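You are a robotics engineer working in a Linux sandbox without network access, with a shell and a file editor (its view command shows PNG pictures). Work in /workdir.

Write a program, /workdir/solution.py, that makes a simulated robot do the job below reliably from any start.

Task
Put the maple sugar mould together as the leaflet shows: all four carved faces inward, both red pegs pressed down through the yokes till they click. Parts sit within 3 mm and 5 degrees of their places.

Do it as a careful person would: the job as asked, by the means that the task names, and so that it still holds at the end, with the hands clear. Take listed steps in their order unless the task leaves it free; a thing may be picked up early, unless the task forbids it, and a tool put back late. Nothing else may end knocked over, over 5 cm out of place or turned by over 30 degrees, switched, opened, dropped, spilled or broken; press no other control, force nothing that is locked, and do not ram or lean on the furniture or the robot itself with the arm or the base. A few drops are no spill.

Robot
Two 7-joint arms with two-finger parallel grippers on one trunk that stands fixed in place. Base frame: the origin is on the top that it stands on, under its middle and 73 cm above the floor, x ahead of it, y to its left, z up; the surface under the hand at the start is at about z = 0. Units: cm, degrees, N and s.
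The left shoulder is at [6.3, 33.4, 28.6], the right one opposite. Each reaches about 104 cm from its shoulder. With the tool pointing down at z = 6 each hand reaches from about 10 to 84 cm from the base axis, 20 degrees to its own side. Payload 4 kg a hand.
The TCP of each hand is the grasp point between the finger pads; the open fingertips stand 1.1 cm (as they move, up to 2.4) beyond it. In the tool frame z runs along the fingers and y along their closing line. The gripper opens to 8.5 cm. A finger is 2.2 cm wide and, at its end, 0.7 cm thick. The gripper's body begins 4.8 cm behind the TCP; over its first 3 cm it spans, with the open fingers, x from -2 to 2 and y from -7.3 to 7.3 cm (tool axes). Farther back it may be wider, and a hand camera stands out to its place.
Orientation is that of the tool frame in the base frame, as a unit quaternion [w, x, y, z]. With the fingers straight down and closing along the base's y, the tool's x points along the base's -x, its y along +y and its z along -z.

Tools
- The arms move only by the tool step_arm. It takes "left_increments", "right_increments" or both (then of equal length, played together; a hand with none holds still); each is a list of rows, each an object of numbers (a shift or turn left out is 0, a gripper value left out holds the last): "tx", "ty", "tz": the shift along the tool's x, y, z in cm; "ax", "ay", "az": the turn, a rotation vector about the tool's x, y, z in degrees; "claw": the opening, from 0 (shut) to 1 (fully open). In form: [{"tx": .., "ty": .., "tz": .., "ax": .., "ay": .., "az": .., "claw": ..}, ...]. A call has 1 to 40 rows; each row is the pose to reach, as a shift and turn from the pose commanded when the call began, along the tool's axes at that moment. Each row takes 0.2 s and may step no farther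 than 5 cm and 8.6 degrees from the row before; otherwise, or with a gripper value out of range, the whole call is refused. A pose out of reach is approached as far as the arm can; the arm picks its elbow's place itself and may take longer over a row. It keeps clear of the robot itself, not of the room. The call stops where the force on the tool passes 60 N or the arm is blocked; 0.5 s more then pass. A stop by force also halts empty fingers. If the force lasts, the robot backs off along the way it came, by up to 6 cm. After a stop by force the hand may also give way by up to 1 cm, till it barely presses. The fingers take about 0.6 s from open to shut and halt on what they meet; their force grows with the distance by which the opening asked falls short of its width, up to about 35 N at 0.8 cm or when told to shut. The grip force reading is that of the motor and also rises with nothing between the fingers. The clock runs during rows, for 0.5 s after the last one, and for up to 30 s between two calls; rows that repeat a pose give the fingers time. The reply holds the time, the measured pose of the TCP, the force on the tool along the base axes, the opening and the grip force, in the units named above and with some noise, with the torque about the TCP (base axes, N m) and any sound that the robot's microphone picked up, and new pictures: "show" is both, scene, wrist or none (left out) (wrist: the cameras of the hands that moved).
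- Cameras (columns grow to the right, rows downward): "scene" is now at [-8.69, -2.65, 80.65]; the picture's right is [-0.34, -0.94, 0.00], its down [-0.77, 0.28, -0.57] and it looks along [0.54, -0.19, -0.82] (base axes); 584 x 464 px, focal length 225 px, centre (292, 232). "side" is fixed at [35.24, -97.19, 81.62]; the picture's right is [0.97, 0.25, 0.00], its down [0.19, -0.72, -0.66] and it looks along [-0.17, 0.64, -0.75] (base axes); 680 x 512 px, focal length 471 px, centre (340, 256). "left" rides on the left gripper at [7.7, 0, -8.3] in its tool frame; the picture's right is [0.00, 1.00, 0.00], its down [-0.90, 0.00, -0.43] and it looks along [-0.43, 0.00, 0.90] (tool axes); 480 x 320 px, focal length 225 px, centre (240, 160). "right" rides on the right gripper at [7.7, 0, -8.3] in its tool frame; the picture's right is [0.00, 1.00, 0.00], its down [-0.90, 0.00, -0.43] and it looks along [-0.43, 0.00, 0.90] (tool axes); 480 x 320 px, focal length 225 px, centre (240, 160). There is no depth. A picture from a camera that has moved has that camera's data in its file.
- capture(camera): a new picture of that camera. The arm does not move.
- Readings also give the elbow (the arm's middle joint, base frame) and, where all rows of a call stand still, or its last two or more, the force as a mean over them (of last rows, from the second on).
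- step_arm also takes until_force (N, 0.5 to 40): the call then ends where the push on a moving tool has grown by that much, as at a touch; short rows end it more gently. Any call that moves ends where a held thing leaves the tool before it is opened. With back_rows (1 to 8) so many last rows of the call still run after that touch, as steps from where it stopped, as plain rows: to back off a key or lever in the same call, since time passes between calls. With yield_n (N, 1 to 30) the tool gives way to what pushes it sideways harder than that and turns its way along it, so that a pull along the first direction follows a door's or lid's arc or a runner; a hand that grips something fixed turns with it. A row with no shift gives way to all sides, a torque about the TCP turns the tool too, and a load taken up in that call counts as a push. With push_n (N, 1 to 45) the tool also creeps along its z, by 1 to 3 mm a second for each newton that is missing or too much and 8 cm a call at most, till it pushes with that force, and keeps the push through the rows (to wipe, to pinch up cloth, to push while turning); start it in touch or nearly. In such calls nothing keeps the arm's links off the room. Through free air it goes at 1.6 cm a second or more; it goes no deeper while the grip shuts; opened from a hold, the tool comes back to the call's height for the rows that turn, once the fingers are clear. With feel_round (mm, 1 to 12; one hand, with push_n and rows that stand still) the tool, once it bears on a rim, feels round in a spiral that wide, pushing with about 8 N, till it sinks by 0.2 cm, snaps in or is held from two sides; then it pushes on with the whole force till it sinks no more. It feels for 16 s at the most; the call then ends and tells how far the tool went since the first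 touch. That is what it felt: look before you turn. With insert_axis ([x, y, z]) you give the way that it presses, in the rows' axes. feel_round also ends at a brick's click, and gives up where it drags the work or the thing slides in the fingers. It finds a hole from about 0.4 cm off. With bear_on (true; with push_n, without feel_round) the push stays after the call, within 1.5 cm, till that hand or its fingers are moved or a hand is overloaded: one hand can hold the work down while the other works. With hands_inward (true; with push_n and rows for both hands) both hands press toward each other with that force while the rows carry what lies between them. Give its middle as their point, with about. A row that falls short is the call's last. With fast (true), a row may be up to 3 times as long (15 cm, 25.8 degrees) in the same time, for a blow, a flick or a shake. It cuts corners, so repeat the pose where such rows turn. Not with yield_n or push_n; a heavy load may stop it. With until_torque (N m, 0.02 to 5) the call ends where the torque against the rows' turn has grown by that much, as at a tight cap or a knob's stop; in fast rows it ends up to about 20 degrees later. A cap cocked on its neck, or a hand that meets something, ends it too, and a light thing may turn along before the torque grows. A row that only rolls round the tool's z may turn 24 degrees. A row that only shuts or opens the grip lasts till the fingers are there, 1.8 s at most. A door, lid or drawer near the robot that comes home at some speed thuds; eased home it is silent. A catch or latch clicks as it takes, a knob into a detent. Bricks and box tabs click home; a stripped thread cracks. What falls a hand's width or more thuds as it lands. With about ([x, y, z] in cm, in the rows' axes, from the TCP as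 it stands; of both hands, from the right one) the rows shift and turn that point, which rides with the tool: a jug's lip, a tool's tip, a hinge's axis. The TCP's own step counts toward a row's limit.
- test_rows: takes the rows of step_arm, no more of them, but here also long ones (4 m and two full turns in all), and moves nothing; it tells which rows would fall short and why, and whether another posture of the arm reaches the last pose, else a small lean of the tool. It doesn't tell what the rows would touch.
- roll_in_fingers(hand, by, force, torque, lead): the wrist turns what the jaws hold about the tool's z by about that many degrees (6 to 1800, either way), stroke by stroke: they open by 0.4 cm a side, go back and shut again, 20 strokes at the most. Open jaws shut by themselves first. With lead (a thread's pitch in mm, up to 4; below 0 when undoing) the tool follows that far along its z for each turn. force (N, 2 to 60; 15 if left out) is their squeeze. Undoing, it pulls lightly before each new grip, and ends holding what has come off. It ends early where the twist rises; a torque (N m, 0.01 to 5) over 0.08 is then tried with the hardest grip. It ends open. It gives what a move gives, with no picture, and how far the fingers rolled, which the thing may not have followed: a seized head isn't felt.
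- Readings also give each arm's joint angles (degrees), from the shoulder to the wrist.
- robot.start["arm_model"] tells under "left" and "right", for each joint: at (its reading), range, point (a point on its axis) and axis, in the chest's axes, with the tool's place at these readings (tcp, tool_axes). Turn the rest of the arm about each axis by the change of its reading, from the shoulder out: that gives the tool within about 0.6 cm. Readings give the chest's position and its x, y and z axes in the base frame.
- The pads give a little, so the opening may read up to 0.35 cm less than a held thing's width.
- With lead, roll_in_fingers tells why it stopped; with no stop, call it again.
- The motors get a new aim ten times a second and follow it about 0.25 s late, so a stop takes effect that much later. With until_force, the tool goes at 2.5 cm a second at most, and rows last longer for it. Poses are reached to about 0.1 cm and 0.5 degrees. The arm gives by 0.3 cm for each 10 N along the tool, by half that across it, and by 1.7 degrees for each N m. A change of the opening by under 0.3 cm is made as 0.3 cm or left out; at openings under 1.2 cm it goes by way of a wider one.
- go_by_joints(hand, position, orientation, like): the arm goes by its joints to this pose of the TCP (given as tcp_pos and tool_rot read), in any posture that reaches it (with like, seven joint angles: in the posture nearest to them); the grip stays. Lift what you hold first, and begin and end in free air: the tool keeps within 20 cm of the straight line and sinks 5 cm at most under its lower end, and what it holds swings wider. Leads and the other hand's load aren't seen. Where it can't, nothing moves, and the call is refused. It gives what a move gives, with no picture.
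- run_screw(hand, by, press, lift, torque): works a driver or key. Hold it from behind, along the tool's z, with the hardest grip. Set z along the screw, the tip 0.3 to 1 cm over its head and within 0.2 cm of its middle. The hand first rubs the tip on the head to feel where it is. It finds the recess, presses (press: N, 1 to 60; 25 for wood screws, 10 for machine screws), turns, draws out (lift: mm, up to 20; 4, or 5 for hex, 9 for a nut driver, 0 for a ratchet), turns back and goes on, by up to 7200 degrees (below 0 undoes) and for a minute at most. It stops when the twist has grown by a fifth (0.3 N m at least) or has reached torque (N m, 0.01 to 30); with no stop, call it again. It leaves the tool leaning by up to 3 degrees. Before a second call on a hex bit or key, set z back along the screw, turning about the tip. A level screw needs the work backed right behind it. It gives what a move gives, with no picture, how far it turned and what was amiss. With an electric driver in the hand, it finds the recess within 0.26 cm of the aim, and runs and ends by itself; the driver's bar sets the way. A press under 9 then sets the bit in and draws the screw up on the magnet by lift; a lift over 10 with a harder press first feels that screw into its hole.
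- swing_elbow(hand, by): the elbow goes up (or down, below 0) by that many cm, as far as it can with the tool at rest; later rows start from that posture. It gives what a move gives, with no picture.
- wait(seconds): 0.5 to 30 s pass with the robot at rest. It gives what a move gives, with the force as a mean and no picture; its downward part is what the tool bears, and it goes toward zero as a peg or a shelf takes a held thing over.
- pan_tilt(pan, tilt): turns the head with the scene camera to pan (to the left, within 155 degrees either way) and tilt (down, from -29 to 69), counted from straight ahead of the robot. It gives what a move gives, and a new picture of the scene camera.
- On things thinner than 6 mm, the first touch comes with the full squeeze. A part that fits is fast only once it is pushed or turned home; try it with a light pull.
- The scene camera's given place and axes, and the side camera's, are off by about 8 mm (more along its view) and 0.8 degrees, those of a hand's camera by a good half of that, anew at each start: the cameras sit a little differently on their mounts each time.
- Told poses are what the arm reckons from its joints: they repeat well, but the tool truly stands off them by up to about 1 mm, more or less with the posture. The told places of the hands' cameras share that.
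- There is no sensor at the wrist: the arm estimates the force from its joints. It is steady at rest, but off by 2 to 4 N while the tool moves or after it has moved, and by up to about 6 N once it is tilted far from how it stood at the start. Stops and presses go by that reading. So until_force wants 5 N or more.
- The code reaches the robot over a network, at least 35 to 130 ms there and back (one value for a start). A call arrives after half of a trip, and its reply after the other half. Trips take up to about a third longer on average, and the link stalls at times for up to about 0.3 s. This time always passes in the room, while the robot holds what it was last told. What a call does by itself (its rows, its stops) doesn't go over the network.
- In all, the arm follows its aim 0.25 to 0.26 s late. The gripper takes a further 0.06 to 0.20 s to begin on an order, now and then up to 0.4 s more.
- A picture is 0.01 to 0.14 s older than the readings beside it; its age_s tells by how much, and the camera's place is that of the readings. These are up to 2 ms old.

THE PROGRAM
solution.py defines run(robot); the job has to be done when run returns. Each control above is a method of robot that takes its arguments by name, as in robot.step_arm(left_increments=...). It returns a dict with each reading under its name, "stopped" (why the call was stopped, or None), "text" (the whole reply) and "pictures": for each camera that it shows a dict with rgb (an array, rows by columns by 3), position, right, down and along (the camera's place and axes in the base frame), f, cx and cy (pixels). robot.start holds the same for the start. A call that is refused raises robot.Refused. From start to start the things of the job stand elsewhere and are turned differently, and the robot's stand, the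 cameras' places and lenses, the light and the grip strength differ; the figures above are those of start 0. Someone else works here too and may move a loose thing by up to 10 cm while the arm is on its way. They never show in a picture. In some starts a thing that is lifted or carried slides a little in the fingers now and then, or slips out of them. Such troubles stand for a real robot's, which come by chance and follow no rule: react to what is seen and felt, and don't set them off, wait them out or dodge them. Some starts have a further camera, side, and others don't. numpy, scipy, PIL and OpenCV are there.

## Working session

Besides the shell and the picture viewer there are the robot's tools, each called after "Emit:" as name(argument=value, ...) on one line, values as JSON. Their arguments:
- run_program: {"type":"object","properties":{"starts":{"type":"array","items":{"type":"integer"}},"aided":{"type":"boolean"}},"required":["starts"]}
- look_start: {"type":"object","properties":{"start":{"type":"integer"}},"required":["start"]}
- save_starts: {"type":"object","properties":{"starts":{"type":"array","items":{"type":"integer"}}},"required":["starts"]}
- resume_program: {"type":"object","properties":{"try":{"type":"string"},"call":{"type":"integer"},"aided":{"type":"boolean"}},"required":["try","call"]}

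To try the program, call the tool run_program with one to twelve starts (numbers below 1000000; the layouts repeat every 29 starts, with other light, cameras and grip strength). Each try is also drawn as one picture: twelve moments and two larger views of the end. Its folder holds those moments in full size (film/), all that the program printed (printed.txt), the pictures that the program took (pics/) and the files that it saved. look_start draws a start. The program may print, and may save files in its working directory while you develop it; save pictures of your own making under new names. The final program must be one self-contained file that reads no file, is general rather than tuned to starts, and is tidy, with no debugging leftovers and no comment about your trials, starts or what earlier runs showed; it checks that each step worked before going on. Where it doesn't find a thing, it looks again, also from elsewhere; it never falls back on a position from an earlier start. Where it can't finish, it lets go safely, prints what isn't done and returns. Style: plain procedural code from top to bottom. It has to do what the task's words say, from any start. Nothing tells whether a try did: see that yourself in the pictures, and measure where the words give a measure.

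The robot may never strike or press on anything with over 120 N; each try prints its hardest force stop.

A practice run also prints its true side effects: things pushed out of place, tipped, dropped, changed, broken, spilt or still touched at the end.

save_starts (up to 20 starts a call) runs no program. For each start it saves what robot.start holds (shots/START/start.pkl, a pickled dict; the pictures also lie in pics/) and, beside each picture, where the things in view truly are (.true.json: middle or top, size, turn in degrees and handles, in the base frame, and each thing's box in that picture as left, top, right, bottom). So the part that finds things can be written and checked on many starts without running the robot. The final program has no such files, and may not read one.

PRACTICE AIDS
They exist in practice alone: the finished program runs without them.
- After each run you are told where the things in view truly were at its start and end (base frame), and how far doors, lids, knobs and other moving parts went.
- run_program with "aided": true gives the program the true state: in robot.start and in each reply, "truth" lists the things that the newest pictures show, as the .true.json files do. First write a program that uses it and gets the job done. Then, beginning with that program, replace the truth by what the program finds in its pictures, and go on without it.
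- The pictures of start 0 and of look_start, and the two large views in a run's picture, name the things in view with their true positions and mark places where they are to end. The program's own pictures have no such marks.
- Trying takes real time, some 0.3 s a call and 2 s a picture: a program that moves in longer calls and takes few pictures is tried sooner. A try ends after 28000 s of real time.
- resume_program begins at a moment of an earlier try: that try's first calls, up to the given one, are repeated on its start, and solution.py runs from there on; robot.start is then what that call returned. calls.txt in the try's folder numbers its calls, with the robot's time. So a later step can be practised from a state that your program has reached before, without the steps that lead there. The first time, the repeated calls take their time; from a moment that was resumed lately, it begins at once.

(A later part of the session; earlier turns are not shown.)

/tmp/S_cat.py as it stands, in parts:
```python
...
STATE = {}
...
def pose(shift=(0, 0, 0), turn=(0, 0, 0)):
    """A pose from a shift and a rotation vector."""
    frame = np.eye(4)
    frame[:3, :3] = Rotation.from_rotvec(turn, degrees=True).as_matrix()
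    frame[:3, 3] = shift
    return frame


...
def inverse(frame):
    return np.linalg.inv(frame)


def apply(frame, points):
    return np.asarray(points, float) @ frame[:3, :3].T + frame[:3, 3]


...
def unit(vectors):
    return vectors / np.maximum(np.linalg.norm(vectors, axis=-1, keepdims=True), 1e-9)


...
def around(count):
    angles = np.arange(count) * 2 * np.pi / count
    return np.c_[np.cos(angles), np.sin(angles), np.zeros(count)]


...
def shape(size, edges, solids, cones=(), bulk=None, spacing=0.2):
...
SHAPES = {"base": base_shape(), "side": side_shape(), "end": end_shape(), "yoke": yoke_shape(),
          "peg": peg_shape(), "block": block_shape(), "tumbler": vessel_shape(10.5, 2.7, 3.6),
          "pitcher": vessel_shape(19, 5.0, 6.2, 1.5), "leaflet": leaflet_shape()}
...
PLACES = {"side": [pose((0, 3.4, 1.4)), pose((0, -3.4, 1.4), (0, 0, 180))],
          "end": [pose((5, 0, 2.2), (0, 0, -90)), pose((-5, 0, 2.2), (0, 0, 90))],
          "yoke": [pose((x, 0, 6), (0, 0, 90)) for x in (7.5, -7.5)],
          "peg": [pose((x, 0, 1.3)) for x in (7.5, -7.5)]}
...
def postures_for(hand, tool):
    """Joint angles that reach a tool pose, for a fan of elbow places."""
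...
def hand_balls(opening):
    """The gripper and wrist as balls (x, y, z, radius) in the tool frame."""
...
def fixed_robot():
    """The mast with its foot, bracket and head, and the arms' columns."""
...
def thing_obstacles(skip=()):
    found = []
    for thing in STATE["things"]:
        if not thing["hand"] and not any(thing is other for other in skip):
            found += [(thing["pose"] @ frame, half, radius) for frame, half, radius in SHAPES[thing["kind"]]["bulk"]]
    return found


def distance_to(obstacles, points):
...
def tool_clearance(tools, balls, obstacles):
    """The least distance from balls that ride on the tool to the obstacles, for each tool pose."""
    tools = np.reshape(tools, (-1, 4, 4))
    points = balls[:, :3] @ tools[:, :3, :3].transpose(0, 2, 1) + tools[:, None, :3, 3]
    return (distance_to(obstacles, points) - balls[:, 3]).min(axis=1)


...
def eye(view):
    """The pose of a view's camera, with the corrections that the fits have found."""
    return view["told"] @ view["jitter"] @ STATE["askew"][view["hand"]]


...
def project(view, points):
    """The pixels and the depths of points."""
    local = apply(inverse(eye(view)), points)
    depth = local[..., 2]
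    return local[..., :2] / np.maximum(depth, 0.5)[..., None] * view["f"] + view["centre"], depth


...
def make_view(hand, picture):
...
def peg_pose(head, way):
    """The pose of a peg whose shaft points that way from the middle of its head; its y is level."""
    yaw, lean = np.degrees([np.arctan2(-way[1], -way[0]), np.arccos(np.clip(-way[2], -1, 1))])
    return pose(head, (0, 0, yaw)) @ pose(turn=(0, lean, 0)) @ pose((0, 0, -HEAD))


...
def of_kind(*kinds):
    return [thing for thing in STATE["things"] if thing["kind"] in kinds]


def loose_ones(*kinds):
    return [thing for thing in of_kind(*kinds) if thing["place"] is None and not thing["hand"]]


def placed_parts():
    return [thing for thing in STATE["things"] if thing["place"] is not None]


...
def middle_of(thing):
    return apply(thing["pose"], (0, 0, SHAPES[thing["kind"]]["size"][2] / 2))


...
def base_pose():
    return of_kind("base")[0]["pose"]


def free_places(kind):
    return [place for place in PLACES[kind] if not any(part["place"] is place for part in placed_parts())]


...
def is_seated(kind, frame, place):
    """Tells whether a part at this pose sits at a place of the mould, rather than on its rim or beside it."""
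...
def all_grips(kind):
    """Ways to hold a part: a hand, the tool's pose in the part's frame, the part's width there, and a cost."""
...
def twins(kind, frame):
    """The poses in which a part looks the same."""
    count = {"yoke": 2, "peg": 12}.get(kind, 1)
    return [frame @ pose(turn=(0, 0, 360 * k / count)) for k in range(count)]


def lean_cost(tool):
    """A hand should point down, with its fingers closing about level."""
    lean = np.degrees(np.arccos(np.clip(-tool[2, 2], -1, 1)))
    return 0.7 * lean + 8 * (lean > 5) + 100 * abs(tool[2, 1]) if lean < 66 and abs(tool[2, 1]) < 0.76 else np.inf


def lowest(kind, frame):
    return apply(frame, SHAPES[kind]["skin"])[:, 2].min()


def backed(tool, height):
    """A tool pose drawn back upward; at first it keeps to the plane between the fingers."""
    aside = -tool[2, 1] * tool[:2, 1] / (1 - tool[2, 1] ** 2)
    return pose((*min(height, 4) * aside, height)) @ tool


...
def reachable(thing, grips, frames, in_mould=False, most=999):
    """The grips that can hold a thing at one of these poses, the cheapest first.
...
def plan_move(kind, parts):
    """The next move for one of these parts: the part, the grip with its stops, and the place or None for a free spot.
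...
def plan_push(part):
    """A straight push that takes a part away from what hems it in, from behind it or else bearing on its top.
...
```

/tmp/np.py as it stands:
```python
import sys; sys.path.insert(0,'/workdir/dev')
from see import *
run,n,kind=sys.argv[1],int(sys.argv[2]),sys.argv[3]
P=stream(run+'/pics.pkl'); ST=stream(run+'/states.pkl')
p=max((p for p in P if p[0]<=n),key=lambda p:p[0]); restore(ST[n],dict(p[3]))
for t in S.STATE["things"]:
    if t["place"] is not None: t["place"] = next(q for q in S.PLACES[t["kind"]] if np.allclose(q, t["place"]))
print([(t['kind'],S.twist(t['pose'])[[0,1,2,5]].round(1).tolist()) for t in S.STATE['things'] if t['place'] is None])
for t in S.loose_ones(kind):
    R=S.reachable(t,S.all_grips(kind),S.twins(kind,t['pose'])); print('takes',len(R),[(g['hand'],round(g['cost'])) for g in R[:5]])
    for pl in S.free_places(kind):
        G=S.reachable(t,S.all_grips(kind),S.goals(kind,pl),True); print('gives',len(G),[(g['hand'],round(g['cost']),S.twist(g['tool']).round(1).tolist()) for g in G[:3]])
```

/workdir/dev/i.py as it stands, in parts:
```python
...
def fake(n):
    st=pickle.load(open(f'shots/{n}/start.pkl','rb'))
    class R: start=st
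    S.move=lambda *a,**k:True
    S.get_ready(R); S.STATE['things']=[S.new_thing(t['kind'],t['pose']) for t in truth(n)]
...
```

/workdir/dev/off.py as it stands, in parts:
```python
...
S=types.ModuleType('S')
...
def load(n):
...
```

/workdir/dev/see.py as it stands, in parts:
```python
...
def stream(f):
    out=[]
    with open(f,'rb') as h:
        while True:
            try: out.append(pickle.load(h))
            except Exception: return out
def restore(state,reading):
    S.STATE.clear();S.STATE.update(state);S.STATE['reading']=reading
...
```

```bash
cd /workdir && export OMP_NUM_THREADS=1; cat > /tmp/np2.py <<'E'
exec(open('/tmp/np.py').read().split("print([(t")[0])
t=S.loose_ones(kind)[0]
print(t['pose'].round(2), t['match'], S.middle_of(t), [ (h,f[:3,3].round(1)) for h,f in S.STATE['shunned']])
print(S.plan_push(t))
near=S.thing_obstacles([t])
for g in S.all_grips(kind):
    for f in S.twins(kind,t['pose']):
        tool=f@g['tool']
        if g['hand']=='left' and S.lean_cost(tool)<999:
            line=[S.backed(tool,12*s) for s in np.linspace(0,1,9)**2]
            r=S.tool_clearance(line,S.hand_balls(g['width']+1.6),near).min()
            r2=S.tool_clearance(line,S.hand_balls(g['width']+0.7),near).min()
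            if r2>-0.6: print(tool[:3,3].round(1),tool[:3,2].round(2),tool[:3,1].round(2),round(r,2),round(r2,2),[len(S.postures_for(h,tool)) for h in S.HANDS])
E
python3 /tmp/np2.py runs/017_start21 409 yoke 2>&1 | head -50; python3 dev/see.py runs/017_start21 | tr -d "' " | tail -c 400
```

```text
[[ 0.    0.45  0.89 39.45]
 [ 0.    0.89 -0.45 15.36]
 [-1.    0.    0.    5.6 ]
 [ 0.    0.    0.    1.  ]] 0.879632915132042 [40.789 14.685  5.602] [('left', array([ 11.8, -13.7,   7.4])), ('left', array([29.5, 21.2,  9.6])), ('right', array([22.2,  1.7,  3.2])), ('right', array([16.3, 17. ,  9.2])), ('right', array([24.4,  7. ,  3.2])), ('right', array([16.4, 17.1,  9.2]))]
None
[40.4 14.9 12.7] [ 0.23 -0.11 -0.97] [-0.45 -0.89 -0.  ] -0.6 -0.48 [28, 29]
[40.4 14.9 12.7] [ 0.23 -0.11 -0.97] [0.45 0.89 0.  ] -0.6 -0.48 [27, 29]
[40.  15.  12.5] [ 0.45 -0.22 -0.87] [-0.45 -0.89 -0.  ] -0.63 -0.53 [0, 27]
[40.  15.  12.5] [ 0.45 -0.22 -0.87] [0.45 0.89 0.  ] -0.63 -0.53 [0, 27]
[39.7 15.2 12.2] [ 0.63 -0.32 -0.71] [-0.45 -0.89 -0.  ] -0.57 -0.49 [0, 25]
[39.7 15.2 12.2] [ 0.63 -0.32 -0.71] [0.45 0.89 0.  ] -0.57 -0.49 [0, 25]
[39.5 15.3 11.9] [ 0.77 -0.39 -0.5 ] [-0.45 -0.89 -0.  ] -0.44 -0.38 [0, 23]
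[39.5 15.3 11.9] [ 0.77 -0.39 -0.5 ] [-0.45 -0.89 -0.  ] -0.44 -0.38 [0, 23]
[39.7 15.2 12.2] [ 0.63 -0.32 -0.71] [0.45 0.89 0.  ] -0.57 -0.49 [0, 25]
[39.7 15.2 12.2] [ 0.63 -0.32 -0.71] [-0.45 -0.89 -0.  ] -0.57 -0.49 [0, 25]
[40.  15.  12.5] [ 0.45 -0.22 -0.87] [0.45 0.89 0.  ] -0.63 -0.53 [0, 27]
[40.  15.  12.5] [ 0.45 -0.22 -0.87] [-0.45 -0.89 -0.  ] -0.63 -0.53 [0, 27]
[40.4 14.9 12.7] [ 0.23 -0.11 -0.97] [0.45 0.89 0.  ] -0.6 -0.48 [27, 29]
[40.4 14.9 12.7] [ 0.23 -0.11 -0.97] [-0.45 -0.89 -0.  ] -0.6 -0.48 [28, 29]
[40.4 14.9 13. ] [ 0.23 -0.11 -0.97] [-0.45 -0.89 -0.  ] -0.6 -0.48 [28, 29]
[40.4 14.9 13. ] [ 0.23 -0.11 -0.97] [0.45 0.89 0.  ] -0.6 -0.48 [27, 29]
[40.  15.  12.9] [ 0.45 -0.22 -0.87] [-0.45 -0.89 -0.  ] -0.63 -0.53 [9, 28]
[40.  15.  12.9] [ 0.45 -0.22 -0.87] [0.45 0.89 0.  ] -0.63 -0.53 [9, 28]
[39.7 15.2 12.6] [ 0.63 -0.32 -0.71] [-0.45 -0.89 -0.  ] -0.57 -0.49 [0, 25]
[39.7 15.2 12.6] [ 0.63 -0.32 -0.71] [0.45 0.89 0.  ] -0.57 -0.49 [0, 25]
[39.5 15.3 12.2] [ 0.77 -0.39 -0.5 ] [-0.45 -0.89 -0.  ] -0.44 -0.38 [0, 23]
[39.5 15.3 12.2] [ 0.77 -0.39 -0.5 ] [-0.45 -0.89 -0.  ] -0.44 -0.38 [0, 23]
[39.7 15.2 12.6] [ 0.63 -0.32 -0.71] [0.45 0.89 0.  ] -0.57 -0.49 [0, 25]
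[39.7 15.2 12.6] [ 0.63 -0.32 -0.71] [-0.45 -0.89 -0.  ] -0.57 -0.49 [0, 25]
[40.  15.  12.9] [ 0.45 -0.22 -0.87] [0.45 0.89 0.  ] -0.63 -0.53 [9, 28]
[40.  15.  12.9] [ 0.45 -0.22 -0.87] [-0.45 -0.89 -0.  ] -0.63 -0.53 [9, 28]
[40.4 14.9 13. ] [ 0.23 -0.11 -0.97] [0.45 0.89 0.  ] -0.6 -0.48 [27, 29]
[40.4 14.9 13. ] [ 0.23 -0.11 -0.97] [-0.45 -0.89 -0.  ] -0.6 -0.48 [28, 29]
1,l),(884,l),(887,l),(889,l),(891,l),(893,l),(895,l),(897,l),(899,l),(901,l),(904,r),(906,r),(908,r),(910,r),(912,r),(914,r),(916,r),(918,r),(921,l),(924,l),(927,l),(931,r),(933,r),(935,r),(940,l),(944,l),(947,l),(949,l),(951,l),(953,l),(955,l),(957,l),(959,l),(961,l),(964,r),(966,r),(968,r),(970,r),(972,r),(974,r),(976,r),(978,r),(981,l),(984,l),(987,l),(991,r),(994,r),(997,r),(1001,l),(1006,l)]
```

```bash
cd /workdir && export OMP_NUM_THREADS=1; python3 - <<'E'
import sys; sys.path.insert(0,'dev')
from see import *
P=stream('runs/017_start21/pics.pkl'); ST=stream('runs/017_start21/states.pkl')
out=[]
for p in P:
    if 330<p[0]<420:
        restore(ST[p[0]],p[3]); v=S.make_view(p[1],p[2]); px,d=S.project(v,np.array([[47,15,9.]]))
        if 120<px[0,0]<360 and 60<px[0,1]<240 and d[0]>0: out.append((p[0],round(float(d[0]))))
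print(out)
E
python3 - <<'E'
import json,glob
for n in range(29):
    for f in glob.glob(f'/workdir/shots/{n}/pics/*.true.json'):
        ts=[t for t in json.load(open(f))['things'] if t['name']=='water pitcher']
        if ts: print(n, ts[0]['centre'], ts[0]['yaw'], ts[0].get('size'), end=' | '); break
E
```

```text
[(351, 39), (365, 44), (404, 27), (409, 26), (413, 39)]
0 [51.2, -17.1, 9.5] 120.0 [17.3, 12.4, 19.0] | 1 [46.2, 7.9, 9.5] 120.0 [17.3, 12.4, 19.0] | 2 [46.2, -2.1, 9.5] 120.0 [17.3, 12.4, 19.0] | 3 [51.2, -17.1, 9.5] 120.0 [17.3, 12.4, 19.0] | 4 [51.2, 2.9, 9.5] 120.0 [17.3, 12.4, 19.0] | 5 [46.2, -2.1, 9.5] 120.0 [17.3, 12.4, 19.0] | 6 [46.2, 17.9, 9.5] 120.0 [17.3, 12.4, 19.0] | 7 [46.2, 7.9, 9.5] 120.0 [17.3, 12.4, 19.0] | 8 [51.2, -2.1, 9.5] 120.0 [17.3, 12.4, 19.0] | 9 [46.2, -22.1, 9.5] 120.0 [17.3, 12.4, 19.0] | 10 [51.2, 2.9, 9.5] 120.0 [17.3, 12.4, 19.0] | 11 [51.2, -17.1, 9.5] 120.0 [17.3, 12.4, 19.0] | 12 [51.2, -17.1, 9.5] 120.0 [17.3, 12.4, 19.0] | 13 [51.2, 2.9, 9.5] 120.0 [17.3, 12.4, 19.0] | 14 [51.2, -7.1, 9.5] 120.0 [17.3, 12.4, 19.0] | 15 [51.2, -7.1, 9.5] 120.0 [17.3, 12.4, 19.0] | 16 [41.2, 12.9, 9.5] 120.0 [17.3, 12.4, 19.0] | 17 [51.2, 12.9, 9.5] 120.0 [17.3, 12.4, 19.0] | 18 [51.2, 12.9, 9.5] 120.0 [17.3, 12.4, 19.0] | 19 [51.2, 2.9, 9.5] 120.0 [17.3, 12.4, 19.0] | 20 [51.2, -17.1, 9.5] 120.0 [17.3, 12.4, 19.0] | 21 [51.2, 12.9, 9.5] 120.0 [17.3, 12.4, 19.0] | 22 [51.2, 2.9, 9.5] 120.0 [17.3, 12.4, 19.0] | 23 [51.2, 2.9, 9.5] 120.0 [17.3, 12.4, 19.0] | 24 [51.2, -7.1, 9.5] 120.0 [17.3, 12.4, 19.0] | 25 [51.2, 2.9, 9.5] 120.0 [17.3, 12.4, 19.0] | 26 [51.2, 12.9, 9.5] 120.0 [17.3, 12.4, 19.0] | 27 [46.2, -22.1, 9.5] 120.0 [17.3, 12.4, 19.0] | 28 [46.2, 7.9, 9.5] 120.0 [17.3, 12.4, 19.0] | 
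```

```bash
cd /workdir && export OMP_NUM_THREADS=1; python3 dev/see.py runs/017_start21 351 365 404 409 -s 1.3 -c 2
```

```text
(no output)
```

View /tmp/a.png

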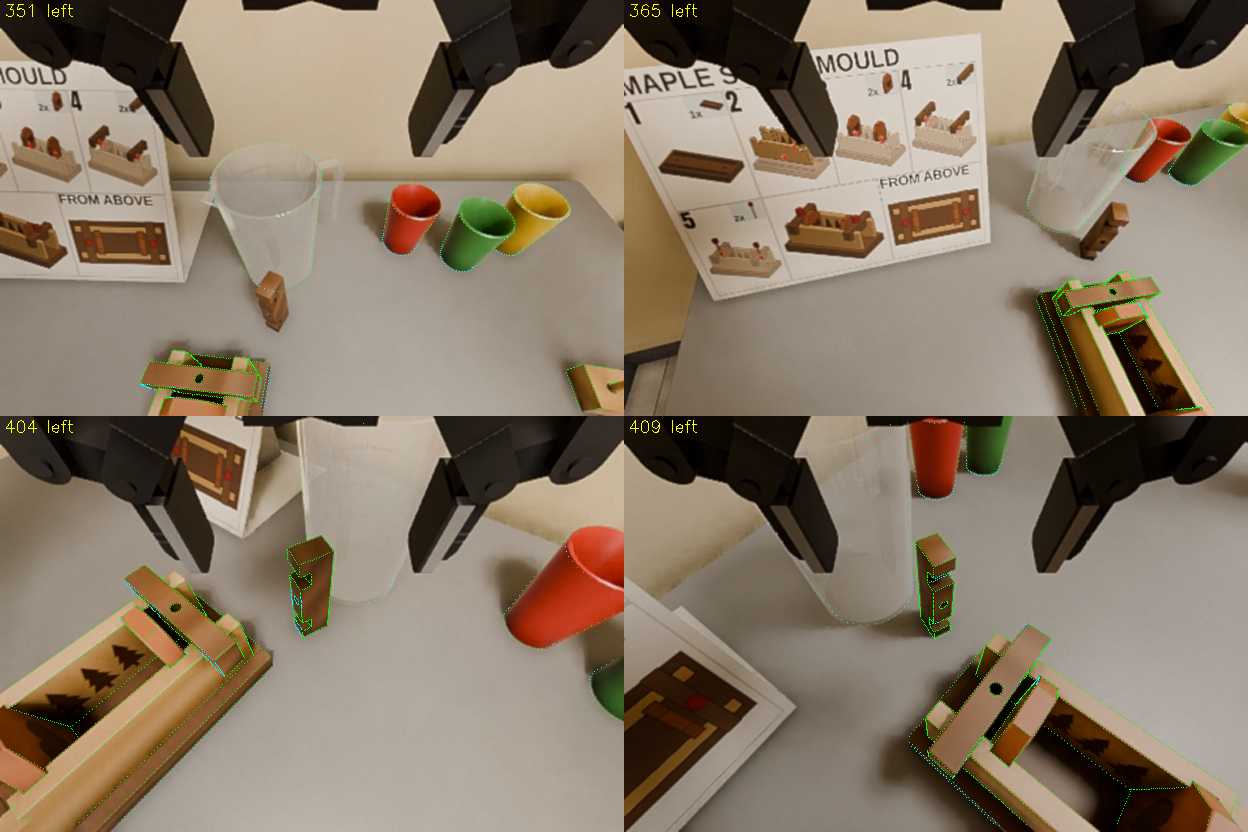

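```bash
cd /workdir && export OMP_NUM_THREADS=1; python3 /tmp/np2.py runs/017_start6 377 end 2>&1 | head -30;  grep -nE "DROP|found end|NO PLAN|seated" runs/017_start6/log.txt | head -20 | cut -c1-220; python3 dev/see.py runs/017_start6 362 366 370 374 -s 1.3 -c 2
```

```text
[[-0.88  0.16  0.44 20.21]
 [ 0.32 -0.49  0.81 14.46]
 [ 0.34  0.86  0.38  7.22]
 [ 0.    0.    0.    1.  ]] 0.8605100727978054 [21.917 17.635  8.71 ] [('left', array([34.1, 48.4,  6.2])), ('left', array([25. , 23. ,  7.6])), ('right', array([  9.5, -12.4,   7.3])), ('right', array([22.2, 18.3,  9.6]))]
None
[22.4 17.5 10.1] [-0.46 -0.46 -0.76] [ 0.88 -0.32 -0.34] -0.51 -0.52 [28, 0]
[22.4 17.5 10.1] [-0.46 -0.46 -0.76] [-0.88  0.32  0.34] -0.51 -0.52 [22, 0]
[22.3 17.  10.3] [-0.36  0.02 -0.93] [ 0.88 -0.32 -0.34] -0.34 -0.59 [24, 29]
[22.3 17.  10.3] [-0.36  0.02 -0.93] [-0.88  0.32  0.34] -0.34 -0.59 [26, 22]
[21.2 15.3  9. ] [-0.36  0.02 -0.93] [ 0.88 -0.32 -0.34] -0.74 -0.5 [24, 29]
[21.2 15.3  9. ] [-0.36  0.02 -0.93] [-0.88  0.32  0.34] -0.74 -0.5 [26, 23]
[21.3 15.3  9.3] [-0.42 -0.23 -0.88] [ 0.88 -0.32 -0.34] -0.74 -0.52 [27, 25]
[21.3 15.3  9.3] [-0.42 -0.23 -0.88] [-0.88  0.32  0.34] -0.74 -0.52 [27, 17]
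[21.2 15.1  9.4] [-0.36  0.02 -0.93] [ 0.88 -0.32 -0.34] -0.69 -0.56 [24, 29]
[21.2 15.1  9.4] [-0.36  0.02 -0.93] [-0.88  0.32  0.34] -0.69 -0.56 [26, 23]
[20.8 14.1  8.9] [ 0.08  0.83 -0.55] [ 0.88 -0.32 -0.34] -0.45 -0.58 [18, 0]
[20.8 14.1  8.9] [ 0.08  0.83 -0.55] [-0.88  0.32  0.34] -0.45 -0.58 [26, 0]
3:[38 123s] found end [((0.93), 1235, [9.2, -12.9, -0.0, -0.0, 0.0, -116.9]), ((0.87), 1244, [17.0, -2.3, 0.0, -0.0, -0.0, -73.1])]
9:[59 212s] found end [((0.94), 1212, [9.2, -12.9, -0.0, -0.0, 0.0, -117.0]), ((0.83), 1551, [17.0, -2.3, 0.0, -0.0, 0.0, -73.6])]
23:[82 292s] DROP left the tool travel side [34.34 44.67 18.7 ]
27:[120 393s] found end [((0.92), 1140, [9.2, -12.9, -0.0, -0.0, 0.0, -116.9]), ((0.86), 1247, [17.0, -2.3, 0.0, -0.0, -0.0, -73.0])]
33:[146 494s] found end [((0.91), 1167, [9.2, -12.9, -0.0, -0.0, 0.0, -116.9]), ((0.83), 1598, [17.0, -2.3, 0.0, -0.0, -0.0, -73.4])]
75:[215 686s] seated? side [-0.017 -0.    -0.032 -0.089 -0.101  0.019] 0.948 0.932 737.800
107:[275 825s] seated? side [-0.048 -0.032 -0.013 -0.543  0.042 -0.095] 0.890 0.893 791.500
108:[275 825s] seated? side [ 0.04  -0.041  0.107 -0.583  0.181  0.116] 0.944 0.952 633.500
128:[307 889s] seated? end [-0.04  -0.09  -0.042 -0.773  0.365  0.667] 0.762 0.880 208.000
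135:[321 920s] DROP left the tool travel end [20.46 15.59 20.32]
137:[359 1034s] seated? end [ 0.028  0.093  0.005  0.766 -0.104  1.026] 0.743 0.751 757.500
140:[359 1034s] found end [((0.59), 973, [25.9, 26.6, 4.8, 66.9, 66.0, -70.3]), ((0.18), 613, [39.5, -73.3, -0.0, -0.0, 0.0, -109.0])]
144:[377 1133s] seated? end [ 0.031  0.038  0.002  0.225 -0.11   0.515] 0.777 0.789 1453.600
147:[377 1133s] found end [((0.88), 1927, [20.2, 14.5, 7.2, -61.3, 28.6, -5.9]), ((0.55), 1594, [25.9, 26.5, 4.8, 66.9, 65.9, -70.3])]
153:[377 1133s] NO PLAN end
154:[377 1133s] NO PLAN end
156:[412 1275s] seated? end [ 0.032  0.021 -0.017  0.155 -0.156  1.329] 0.770 0.831 719.200
159:[412 1275s] found end [((0.86), 1436, [20.2, 14.5, 7.2, 41.0, 88.0, 144.9])]
163:[430 1348s] seated? end [ 0.049  0.031 -0.008  0.12  -0.235  0.609] 0.806 0.818 1393.900
166:[430 1348s] found end [((0.88), 2455, [20.2, 14.5, 7.2, 41.1, 88.0, 144.9])]
```

View /tmp/a.png

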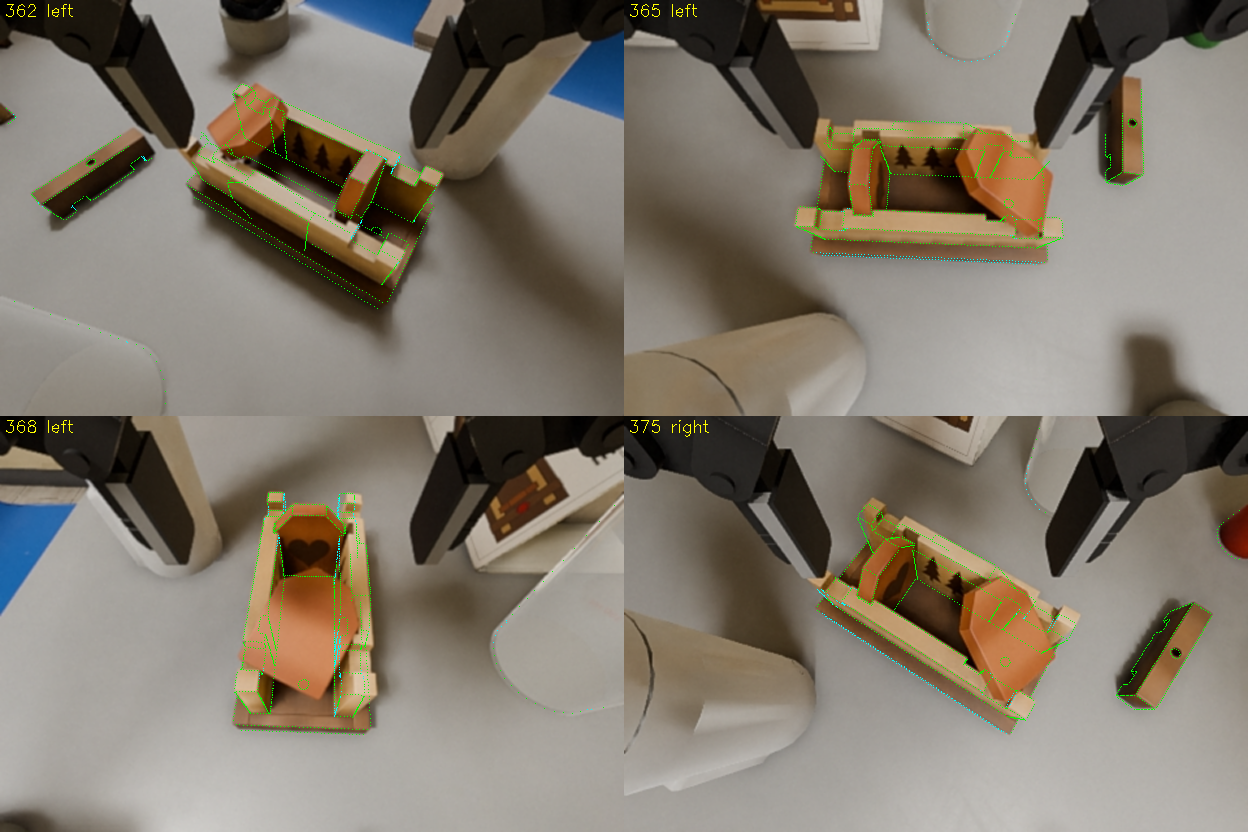

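```bash
cd /workdir && ls runs | cut -d_ -f1 | uniq -c | tr '\n' ' '; echo; cat dev/ev2.sh; cat dev/pl.py; cat dev/case.py; ls dev dev/cases 2>/dev/null; pip list 2>/dev/null | head -40
```

```text
      1 003       1 004       6 005       4 006       4 007       6 008       4 009       6 010      12 011       8 012       4 013       1 014      12 015      12 016      12 017 
#!/bin/bash
cd /workdir; export OMP_NUM_THREADS=1; python3 dev/evalt.py 0 2 > /tmp/e0.txt 2>&1 & python3 dev/evalt.py 1 2 > /tmp/e1.txt 2>&1; wait; cat /tmp/e0.txt /tmp/e1.txt
import sys;sys.path.insert(0,'/workdir/dev')
from case import *
import time
from lying import chain
T=pickle.load(open('/tmp/cases/truth.p','rb'))
for name in sys.argv[1:]:
    V,kind=case(name); key=[k for k in T if name in k][0]
    f=T[key]; t=S.new_thing(kind,f); t['faced']=True
    S.STATE['things'].append(t); S.STATE['shunned']=[]
    t0=time.time()
    print(name,kind,S.twist(S.inverse(S.base_pose())@f).round(1),' '.join(chain(t)),f'{time.time()-t0:.0f}s',flush=True)
import sys; sys.path.insert(0,'/workdir/dev')
from off import *
def case(name):
    V,st,kind=pickle.load(open(glob.glob(f'/tmp/cases/*{name}*')[0],'rb'))
    for v in V:
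        for k in('image','tint','red'): v[k]=v[k].astype(np.float32)
    S.STATE.clear(); S.STATE.update(st)
    for t in S.STATE["things"]:
        if t["place"] is not None: t["place"] = next(q for q in S.PLACES[t["kind"]] if np.allclose(q, t["place"]))
    return V,kind
def crops(V,c,things=(),n=4,img=None,sc=2.2,w=190,h=140):
    ims=[]
    for v in sorted((v for v in V if S.is_in_sight(v,c[None],[])[0]),key=lambda v:np.linalg.norm(S.eye(v)[:3,3]-c))[:n]:
        im=draw(dict(v,image=img(v)) if img else v,things,sc=sc,cover=False); u=S.project(v,c)[0]; x,y=int((479-u[0])*sc),int((319-u[1])*sc); im=np.pad(im,((h,h),(w,w),(0,0))); ims.append(im[y:y+2*h,x:x+2*w])
    return ims
if __name__=='__main__':
    ims=[]
    for name in sys.argv[1:]:
        V,kind=case(name); ims+=crops(V,S.base_pose()[:3,3]+[0,0,5])
    sheet(ims,4,'/tmp/a.png')
dev:
build.sh
case.py
devtail.py
drops.py
e1.py
e2.py
e3.py
ed.py
ev.sh
ev2.sh
evalt.py
fake.py
i.py
kin.py
kin2.py
lg.sh
lib0.py
lst.py
lying.py
m1.png
m2.png
m3.png
m4.png
meas.pkl
meas.py
mkcases.py
mont.py
off.py
offset.py
ov.py
pl.py
replay.py
resume.py
see.py
stats.py
strip.py
tile.py
tum.py
ys.py
```

```bash
cd /workdir && for r in runs/01[0-7]_*; do [ -f $r/log.txt ] || continue; grep -HE "STOP.*(left the|leaves|slipp|held thing|out of the)" $r/log.txt | cut -c1-170; done | head -40
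```

```text
runs/010_start24/log.txt:[242 540s] STOP go_by_joints stopped (right hand): the held thing left the tool; the commanded pose is now the measured one
runs/011_start5/log.txt:[195 428s] STOP step_arm stopped in row 5 (left hand): the held thing left the tool; the commanded pose is now the measured one
runs/011_start8/log.txt:[102 287s] STOP go_by_joints stopped (left hand): the held thing left the tool; the commanded pose is now the measured one
runs/011_start8/log.txt:[175 531s] STOP step_arm stopped in row 6 (right hand): the held thing left the tool; the commanded pose is now the measured one
runs/011_start8/log.txt:[286 852s] STOP step_arm stopped in row 4 (left hand): the held thing left the tool; the commanded pose is now the measured one
runs/011_start9/log.txt:[167 375s] STOP step_arm stopped in row 6 (right hand): the held thing left the tool; the commanded pose is now the measured one
runs/013_start16/log.txt:[373 1037s] STOP step_arm stopped in row 11 (left hand): the held thing left the tool; the commanded pose is now the measured one
runs/013_start16/log.txt:[628 1740s] STOP go_by_joints stopped (right hand): the held thing left the tool; the commanded pose is now the measured one
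runs/014_start16/log.txt:[888 2481s] STOP step_arm stopped in row 7 (left hand): the held thing left the tool; the commanded pose is now the measured one
runs/014_start16/log.txt:[960 2707s] STOP step_arm stopped in row 5 (left hand): the held thing left the tool; the commanded pose is now the measured one
runs/014_start16/log.txt:[1682 4183s] STOP go_by_joints stopped (left hand): the held thing left the tool; the commanded pose is now the measured one
runs/014_start16/log.txt:[1921 4812s] STOP go_by_joints stopped (right hand): the held thing left the tool; the commanded pose is now the measured one
runs/014_start16/log.txt:[2059 5253s] STOP step_arm stopped in row 6 (right hand): the held thing left the tool; the commanded pose is now the measured one
runs/015_start11/log.txt:[636 1672s] STOP go_by_joints stopped (right hand): the held thing left the tool; the commanded pose is now the measured one
runs/015_start19/log.txt:[71 227s] STOP go_by_joints stopped (right hand): the held thing left the tool; the commanded pose is now the measured one
runs/015_start19/log.txt:[140 452s] STOP go_by_joints stopped (left hand): the held thing left the tool; the commanded pose is now the measured one
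runs/015_start2/log.txt:[276 639s] STOP step_arm stopped in row 5 (left hand): the held thing left the tool; the commanded pose is now the measured one
runs/016_start1/log.txt:[146 356s] STOP step_arm stopped in row 7 (left hand): the held thing left the tool; the commanded pose is now the measured one
runs/016_start10/log.txt:[219 496s] STOP step_arm stopped in row 6 (left hand): the held thing left the tool; the commanded pose is now the measured one
runs/016_start10/log.txt:[299 764s] STOP step_arm stopped in row 9 (right hand): the held thing left the tool; the commanded pose is now the measured one
runs/016_start24/log.txt:[290 627s] STOP go_by_joints stopped (right hand): the held thing left the tool; the commanded pose is now the measured one
runs/016_start24/log.txt:[387 952s] STOP step_arm stopped in row 6 (left hand): the held thing left the tool; the commanded pose is now the measured one
runs/016_start24/log.txt:[501 1243s] STOP go_by_joints stopped (right hand): the held thing left the tool; the commanded pose is now the measured one
runs/016_start5/log.txt:[318 680s] STOP go_by_joints stopped (right hand): the held thing left the tool; the commanded pose is now the measured one
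runs/016_start8/log.txt:[271 656s] STOP go_by_joints stopped (right hand): the held thing left the tool; the commanded pose is now the measured one
runs/017_start11/log.txt:[418 1277s] STOP step_arm stopped in row 6 (right hand): the held thing left the tool; the commanded pose is now the measured one
runs/017_start19/log.txt:[336 993s] STOP step_arm stopped in row 6 (right hand): the held thing left the tool; the commanded pose is now the measured one
runs/017_start28/log.txt:[269 727s] STOP step_arm stopped in row 3 (left hand): the held thing left the tool; the commanded pose is now the measured one
runs/017_start8/log.txt:[100 286s] STOP step_arm stopped in row 7 (left hand): the held thing left the tool; the commanded pose is now the measured one
runs/017_start9/log.txt:[420 1158s] STOP step_arm stopped in row 3 (right hand): the held thing left the tool; the commanded pose is now the measured one
```

```bash
cd /workdir && which gcc cc g++ clang tcc; cat dev/lying.py; cat dev/i.py; cat dev/fake.py | head -40; cat dev/ed.py; ls /tmp/cases | head -40
```

```text
# lying.py seed count : planner on parts that lie flat near where they stood
import sys;sys.path.insert(0,'/workdir/dev'); 
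from i import *
def setup(n,kind,rng):
    fake(n)
    for k in S.PLACES:
        if k==kind: break
        for t,pl in zip(S.of_kind(k),S.PLACES[k]): t['place']=pl; t['pose']=S.base_pose()@pl
    t=S.of_kind(kind)[rng.integers(2)]
    turn={'side':[(90,0,0),(-90,0,0)],'end':[(90,0,0),(-90,0,0),(90,0,0),(-90,0,0),(0,90,0)],'yoke':[(90,0,0),(90,0,0),(180,0,0)],'peg':[(0,85.5,0)]}[kind]
    turn=turn[rng.integers(len(turn))]; p0=t['pose'][:3,3]*[1,1,0]
    for _ in range(500):
        share=rng.random()**3; c=p0+share*(S.base_pose()[:3,3]-p0)+np.r_[rng.normal(0,4.5,2),0]
        f=S.pose(c,(0,0,rng.uniform(0,360)))@S.resting(kind,turn)
        if S.distance_to(S.thing_obstacles([t])+S.fixed_robot(),S.apply(f,S.SHAPES[kind]['skin'])).min()>0.05: break
    t['pose']=f; return t,turn
def chain(t):
    out=[]; kind=t['kind']
    for _ in range(6):
        p=S.plan_move(kind,[t])
        if not p:
            q=S.plan_push(t)
            if not q: return out+['STUCK']
            out.append(f'push{q[0][0]}{np.linalg.norm(q[3]):.0f}'); t['pose']=S.pose(q[3]-0.9*S.unit(q[3]))@t['pose']; continue
        _,g,pl=p; tilt=[round(np.degrees(np.arccos(np.clip(-(s[0]@g['tool'])[2,2],-1,1)))) for s in g['stops']]
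        t['pose']=g['stops'][-1][0]
        out.append(f"{g['hand'][0].upper()}{g['cost']:.0f}/{tilt[0]},{tilt[1]}"+(f'*{np.abs(t["pose"][2,:3]).argmax()}' if pl is None else ''))
        if pl is not None: return out
    return out+['LOOP']
if __name__=='__main__':
  for seed in range(int(sys.argv[1]),int(sys.argv[2])):
    rng=np.random.default_rng(seed); kind=list(S.PLACES)[seed%4]; n=rng.integers(29); t,turn=setup(n,kind,rng); t0=time.time(); c=S.middle_of(t)[:2].round()
    print(seed,n,kind,turn[:2],c,' '.join(chain(t)),f'{time.time()-t0:.0f}s',flush=True)
import sys;sys.path.insert(0,'dev')
from off import *
def fake(n):
    st=pickle.load(open(f'shots/{n}/start.pkl','rb'))
    class R: start=st
    S.move=lambda *a,**k:True
    S.get_ready(R); S.STATE['things']=[S.new_thing(t['kind'],t['pose']) for t in truth(n)]
def solve():
    out=[]
    for _ in range(16):
        kinds=[k for k in S.PLACES if S.free_places(k) and S.loose_ones(k)]
        if not kinds: break
        kind=kinds[0]; p=S.plan_move(kind,S.loose_ones(kind))
        if not p:
            out.append(kind+'-NONE'); t=S.loose_ones(kind)[0]; t['place']=S.free_places(kind)[0]; t['pose']=S.base_pose()@t['place']; continue
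        t,g,pl=p; tilt=[round(np.degrees(np.arccos(np.clip(-(s[0]@g['tool'])[2,2],-1,1)))) for s in g['stops']]
        out.append(f"{kind[0]}{g['hand'][0].upper()}{g['cost']:.0f}"+(f"/{tilt[0]},{tilt[1]}" if max(tilt) else '')+('*' if pl is None else ''))
        t['pose']=g['stops'][-1][0]; t['place']=pl
    return out
if __name__=='__main__':
  for n in map(int,sys.argv[1:]):
    fake(n);t0=time.time(); out=solve()
    print(n,' '.join(out),f'{time.time()-t0:.0f}s',flush=True)
import pickle,numpy as np,sys
sys.path.insert(0,'.')
import solution as S
from scipy.spatial.transform import Rotation
class R:
    class Refused(Exception): pass
    def __init__(s,n): s.start=pickle.load(open(f'shots/{n}/start.pkl','rb')); s.r=dict(s.start)
    def put(s,h,q):
        T=S.forward(h,q)[0][0]; s.r=dict(s.r); s.r[h+'_joint angles']=list(np.round(q,1)); s.r[h+'_tcp_pos']=T[:3,3]; s.r[h+'_tool_rot']=np.roll(Rotation.from_matrix(T[:3,:3]).as_quat(),1); return s.r
    def go_by_joints(s,hand,position,orientation,like): return s.put(hand,np.array(like))
    def capture(s,camera): return {'pictures':s.start['pictures']}
    def step_arm(s,**k):
        for h in S.HANDS:
            if h+'_increments' in k:
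                T0=S.tool_pose(h);q=S.joints(h)
                for r in k[h+'_increments']:
                    q=S.follow(h,q,T0@S.pose([r.get(a,0) for a in('tx','ty','tz')],[r.get(a,0) for a in('ax','ay','az')]))[0][0]
                s.put(h,q)
        return s.r
if __name__=='__main__': S.run(R(int(sys.argv[1])))
def sub(f, a, b, n=1):
    f='/workdir/src/'+F[f]; s=open(f).read(); assert s.count(a)>=1,(f,a); s=s.replace(a,b) if n==0 else s.replace(a,b,n); open(f,'w').write(s)
def between(f, a, b, new):
    f='/workdir/src/'+F[f]; s=open(f).read(); i=s.index(a); j=s.index(b,i) if b else len(s); open(f,'w').write(s[:i]+new+s[j:])
F={1:'1_head.py',2:'2_shapes.py',3:'3_arm.py',4:'4_vision.py',5:'5_look.py',6:'6_plan.py',7:'7_work.py'}
013_start14_177_side.pkl
013_start14_341_end.pkl
013_start14_624_yoke.pkl
013_start16_184_side.pkl
013_start16_353_end.pkl
013_start16_433_end.pkl
013_start16_614_yoke.pkl
013_start16_689_yoke.pkl
013_start17_162_side.pkl
013_start17_274_end.pkl
013_start17_486_yoke.pkl
013_start18_125_side.pkl
013_start18_334_yoke.pkl
015_start0_370_side.pkl
015_start11_229_end.pkl
015_start11_428_yoke.pkl
015_start19_124_side.pkl
015_start19_191_side.pkl
015_start19_384_side.pkl
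015_start19_696_yoke.pkl
015_start20_1045_yoke.pkl
015_start20_131_side.pkl
015_start20_661_end.pkl
015_start21_232_end.pkl
015_start22_205_end.pkl
015_start23_167_side.pkl
015_start23_246_end.pkl
015_start23_507_yoke.pkl
015_start25_237_end.pkl
015_start26_134_side.pkl
015_start26_277_end.pkl
015_start28_132_side.pkl
015_start2_265_end.pkl
015_start2_329_yoke.pkl
015_start3_157_side.pkl
truth.pwhich: no gcc in (/usr/local/sbin:/usr/local/bin:/usr/sbin:/usr/bin:/sbin:/bin)
which: no cc in (/usr/local/sbin:/usr/local/bin:/usr/sbin:/usr/bin:/sbin:/bin)
which: no g++ in (/usr/local/sbin:/usr/local/bin:/usr/sbin:/usr/bin:/sbin:/bin)
which: no clang in (/usr/local/sbin:/usr/local/bin:/usr/sbin:/usr/bin:/sbin:/bin)
which: no tcc in (/usr/local/sbin:/usr/local/bin:/usr/sbin:/usr/bin:/sbin:/bin)
```

```bash
cd /workdir && cat > dev/fall.py <<'E'
# fall.py kind... : resting poses (in the base's frame) of parts dropped over the mould -> /tmp/fall_KIND.pkl
import sys; sys.path.insert(0,'/workdir/dev')
from off import *
from scipy.spatial.transform import Rotation as Rot
from scipy import ndimage
H=0.1
def sdf(items,lo,hi):
    ax=[np.arange(a+H/2,b,H) for a,b in zip(lo,hi)]; G=np.stack(np.meshgrid(*ax,indexing='ij'),-1); occ=np.zeros(G.shape[:3],bool)
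    for frame,solids in items:
        L=S.apply(S.inverse(frame),G).astype(np.float32)
        for s in solids:
            m=np.ones(occ.shape,bool)
            for p in np.unique(s,axis=0): m&=L@p[:3].astype(np.float32)<p[3]
            occ|=m
    d=np.where(occ,ndimage.distance_transform_edt(occ)-.5,-ndimage.distance_transform_edt(~occ)+.5)*H
    n=-S.unit(np.stack(np.gradient(ndimage.gaussian_filter(d,.7)),-1))
    return np.concatenate([d[...,None],n],-1).astype(np.float32),np.array(lo,float)
def probe(F,x):
    A,lo=F; i=np.clip(((x-lo)/H).astype(int),0,np.array(A.shape[:3])-1); v=A[i[...,0],i[...,1],i[...,2]]
    return v[...,0]-(v[...,1:]*(x-lo-(i+.5)*H)).sum(-1)*(v[...,0]>-.3),v[...,1:]
def run(kind,have,N,rng):
    parts=[('base',np.eye(4))]
    for k in S.PLACES:
        if k==kind: parts+=[(k,p) for p in S.PLACES[k][:have]]; break
        parts+=[(k,p) for p in S.PLACES[k]]
    W=sdf([(f,S.SHAPES[k]['solids']) for k,f in parts],(-12.5,-7,-1),(12.5,7,12))
    form=S.SHAPES[kind]; size=form['size']; c=np.array([0,0,size[2]/2 if kind!='peg' else 6.8])
    P=form['edges'][0][::2]
    if kind=='peg': P=np.r_[P[::2],(S.around(6)[None]*.4+np.arange(.5,7.7,.4)[:,None,None]*[0,0,1]).reshape(-1,3)]
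    P=P-c; B=sdf([(S.pose(-c),form['solids'])],-c-[size[0]/2+1,size[1]/2+1,1],-c+size*[.5,.5,1]+1)
    Q=np.concatenate([S.apply(f,S.SHAPES[k]['skin']) for k,f in parts]); Q=Q[Q[:,2]>2][::2]
    I=((size**2).sum()-size**2)/12
    R=(Rot.from_euler('z',rng.uniform(0,360,(N,1)),degrees=True)*Rot.from_rotvec(rng.normal(0,14,(N,3))*[1,1,0],degrees=True)).as_matrix()
    x=np.c_[rng.uniform(-14,14,N),rng.uniform(-9,9,N),12.5+c[2]+rng.uniform(0,3,N)]; v=np.c_[rng.normal(0,5,(N,2)),np.zeros(N)]; w=rng.normal(0,1.5,(N,3))
    dt=5e-4; K=2.5e5; live=np.arange(N); X=x.copy(); RR=R.copy(); calm=np.zeros(N)
    for it in range(5000):
        r=P@R.transpose(0,2,1); d,n=probe(W,r+x[:,None]); t=-(r+x[:,None])[...,2]; tb=t>d; d=np.where(tb,t,d); n=np.where(tb[...,None],[0,0,1.],n)
        b,j=np.nonzero(d>0); rs,ds,ns=r[b,j],d[b,j],n[b,j]
        q=Q-x[:,None]; b2,j2=np.nonzero((q**2).sum(-1)<(P**2).sum(1).max()); q=q[b2,j2]; d2,n2=probe(B,np.einsum('nk,nkj->nj',q,R[b2])); m=d2>0
        b=np.r_[b,b2[m]]; rs=np.r_[rs,q[m]]; ds=np.r_[ds,d2[m]]; ns=np.r_[ns,-np.einsum('nij,nj->ni',R[b2[m]],n2[m])]
        cnt=np.maximum(np.bincount(b,minlength=len(x)),3)[b]; u=v[b]+np.cross(w[b],rs); un=(u*ns).sum(1)
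        fn=np.maximum(K*ds-350*un*np.minimum(ds/.01,1),0)/cnt; ut=u-un[:,None]*ns; s=np.linalg.norm(ut,axis=1)+1e-9
        f=fn[:,None]*ns-ut/s[:,None]*np.minimum(.6*fn,900*s/cnt)[:,None]; F=np.zeros_like(x); T=np.zeros_like(x); np.add.at(F,b,f); np.add.at(T,b,np.cross(rs,f))
        v+=dt*(F-[0,0,981]); wb=np.einsum('nk,nkj->nj',w,R); wb+=dt*(np.einsum('nk,nkj->nj',T,R)-np.cross(wb,I*wb))/I; w=np.einsum('nij,nj->ni',R,wb)*(1-dt*1.0)
        x+=dt*v; R=Rot.from_rotvec(dt*w).as_matrix()@R
        if it%200==199:
            still=(np.linalg.norm(x-X[live],axis=1)<.1)&(np.abs(R-RR[live]).max((1,2))<.02); X[live]=x; RR[live]=R; calm[live]=np.where(still,calm[live]+1,0); k=calm[live]<2
            live,x,v,w,R=live[k],x[k],v[k],w[k],R[k]
            if not len(live): break
    out=[]
    for i in range(N):
        f=np.eye(4); f[:3,:3]=RR[i]; f[:3,3]=X[i]-RR[i]@c
        if calm[i]>=2 and np.abs(X[i]).max()<40: out.append((have,f))
    return out
for kind in sys.argv[1:]:
    t0=time.time(); rng=np.random.default_rng(1); out=run(kind,0,80,rng)+run(kind,1,80,rng); rng.shuffle(out)
    pickle.dump(out,open(f'/tmp/fall_{kind}.pkl','wb')); print(kind,len(out),'up on the mould',sum(S.lowest(kind,f)>1 for _,f in out),f'{time.time()-t0:.0f}s',flush=True)
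E
export OMP_NUM_THREADS=1; python3 dev/fall.py side yoke > /tmp/f0.txt 2>&1 & python3 dev/fall.py end peg > /tmp/f1.txt 2>&1; wait; cat /tmp/f0.txt /tmp/f1.txt
```

```text
side 159 up on the mould 29 40s
yoke 160 up on the mould 15 34s
end 156 up on the mould 19 37s
peg 160 up on the mould 21 44s
```

```bash
cd /workdir && cat > dev/fallen.py <<'E'
# fallen.py kind from to | kind i,j,k : planner on the poses of fall.py
import sys;sys.path.insert(0,'/workdir/dev'); 
from i import *
def setup(kind,idx):
    have,f=pickle.load(open(f'/tmp/fall_{kind}.pkl','rb'))[idx]; rng=np.random.default_rng(idx+1000*len(kind))
    for _ in range(30):
        n=rng.integers(29); fake(n)
        for k in S.PLACES:
            for t,pl in zip(S.of_kind(k)[:have if k==kind else 2],S.PLACES[k]): t['place']=pl; t['pose']=S.base_pose()@pl
            if k==kind: break
        t=S.of_kind(kind)[1]; t['pose']=S.base_pose()@f
        if kind=='peg': t['pose']=S.peg_pose(S.apply(t['pose'],(0,0,S.HEAD)),-t['pose'][:3,2])
        if S.distance_to(S.thing_obstacles([t]+S.of_kind('base')+S.placed_parts())+S.fixed_robot(),S.apply(t['pose'],S.SHAPES[kind]['skin'])).min()>0: break
    return t,n,have,f
def chain(t):
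    out=[]; kind=t['kind']
    for _ in range(6):
        p=S.plan_move(kind,[t])
        if not p:
            q=S.plan_push(t)
            if not q: return out+['STUCK']
            out.append(f'push{"T"*q[4]}{np.linalg.norm(q[3]):.0f}')
            if S.lowest(kind,t['pose'])>1 or np.abs(t['pose'][2,:3]).max()<.99: return out
            t['pose']=S.pose(q[3]-0.9*S.unit(q[3]))@t['pose']; continue
        return out+[f"{'direct' if p[2] is not None else 'stage'}{p[1]['cost']:.0f}"]
    return out+['LOOP']
if __name__=='__main__':
  kind=sys.argv[1]; A=pickle.load(open(f'/tmp/fall_{kind}.pkl','rb'))
  for idx in (eval(sys.argv[2]+',') if len(sys.argv)==3 else range(int(sys.argv[2]),min(len(A),int(sys.argv[3])))):
    t,n,have,f=setup(kind,idx); t0=time.time()
    if any(S.is_seated(kind,t['pose'],p) for p in S.free_places(kind)): continue
    print(kind,idx,'layout',n,'have',have,S.apply(f,(0,0,S.SHAPES[kind]['size'][2]/2)).round(1),'up',f[2,:3].round(2),' '.join(chain(t)),f'{time.time()-t0:.0f}s',flush=True)
E
export OMP_NUM_THREADS=1; (timeout 560 python3 dev/fallen.py end 0 160 > /tmp/g_end.txt 2>&1 & timeout 560 python3 dev/fallen.py yoke 0 160 > /tmp/g_yoke.txt 2>&1; wait); for k in end yoke; do wc -l < /tmp/g_$k.txt; grep -c push /tmp/g_$k.txt; grep -E "STUCK|LOOP|Error" /tmp/g_$k.txt; done
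```

```text
17
3
21
3
yoke 8 layout 17 have 1 [ -6.5 -10.    1. ] up [ 0. -1. -0.] STUCK 7s
yoke 17 layout 26 have 0 [21.   1.2  1. ] up [-0.  1. -0.] pushT6 STUCK 4s
```

```bash
cd /workdir && python3 - <<'E'
s=open('dev/fallen.py').read()
s=s.replace("        p=S.plan_move(kind,[t])\n","""        if not os.environ.get('FULL'):
            p=S.reachable(t,S.all_grips(kind),S.twins(kind,t['pose']),most=1)
            if p: return out+[f"take{p[0]['cost']:.0f}"]
        else: p=S.plan_move(kind,[t])
""").replace("'up',f[2,:3].round(2),","'at',S.middle_of(t)[:2].round(),'up',f[2,:3].round(2),")
open('dev/fallen.py','w').write(s)
E
cat > dev/fa.sh <<'E'
#!/bin/bash
cd /workdir; export OMP_NUM_THREADS=1
(for k in end side; do python3 dev/fallen.py $k 0 160 > /tmp/g_$k.txt 2>&1; done) &
(for k in yoke peg; do python3 dev/fallen.py $k 0 160 > /tmp/g_$k.txt 2>&1; done); wait
for k in side end yoke peg; do echo $k $(wc -l < /tmp/g_$k.txt) cases, pushes $(grep -c push /tmp/g_$k.txt), stuck $(grep -cE "STUCK|LOOP|Error" /tmp/g_$k.txt); done
E
chmod +x dev/fa.sh; time dev/fa.sh
```

```text
side 159 cases, pushes 14, stuck 1
end 156 cases, pushes 28, stuck 6
yoke 160 cases, pushes 18, stuck 6
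peg 160 cases, pushes 31, stuck 24
real	7m1.099s
user	10m41.021s
sys	0m1.008s
```

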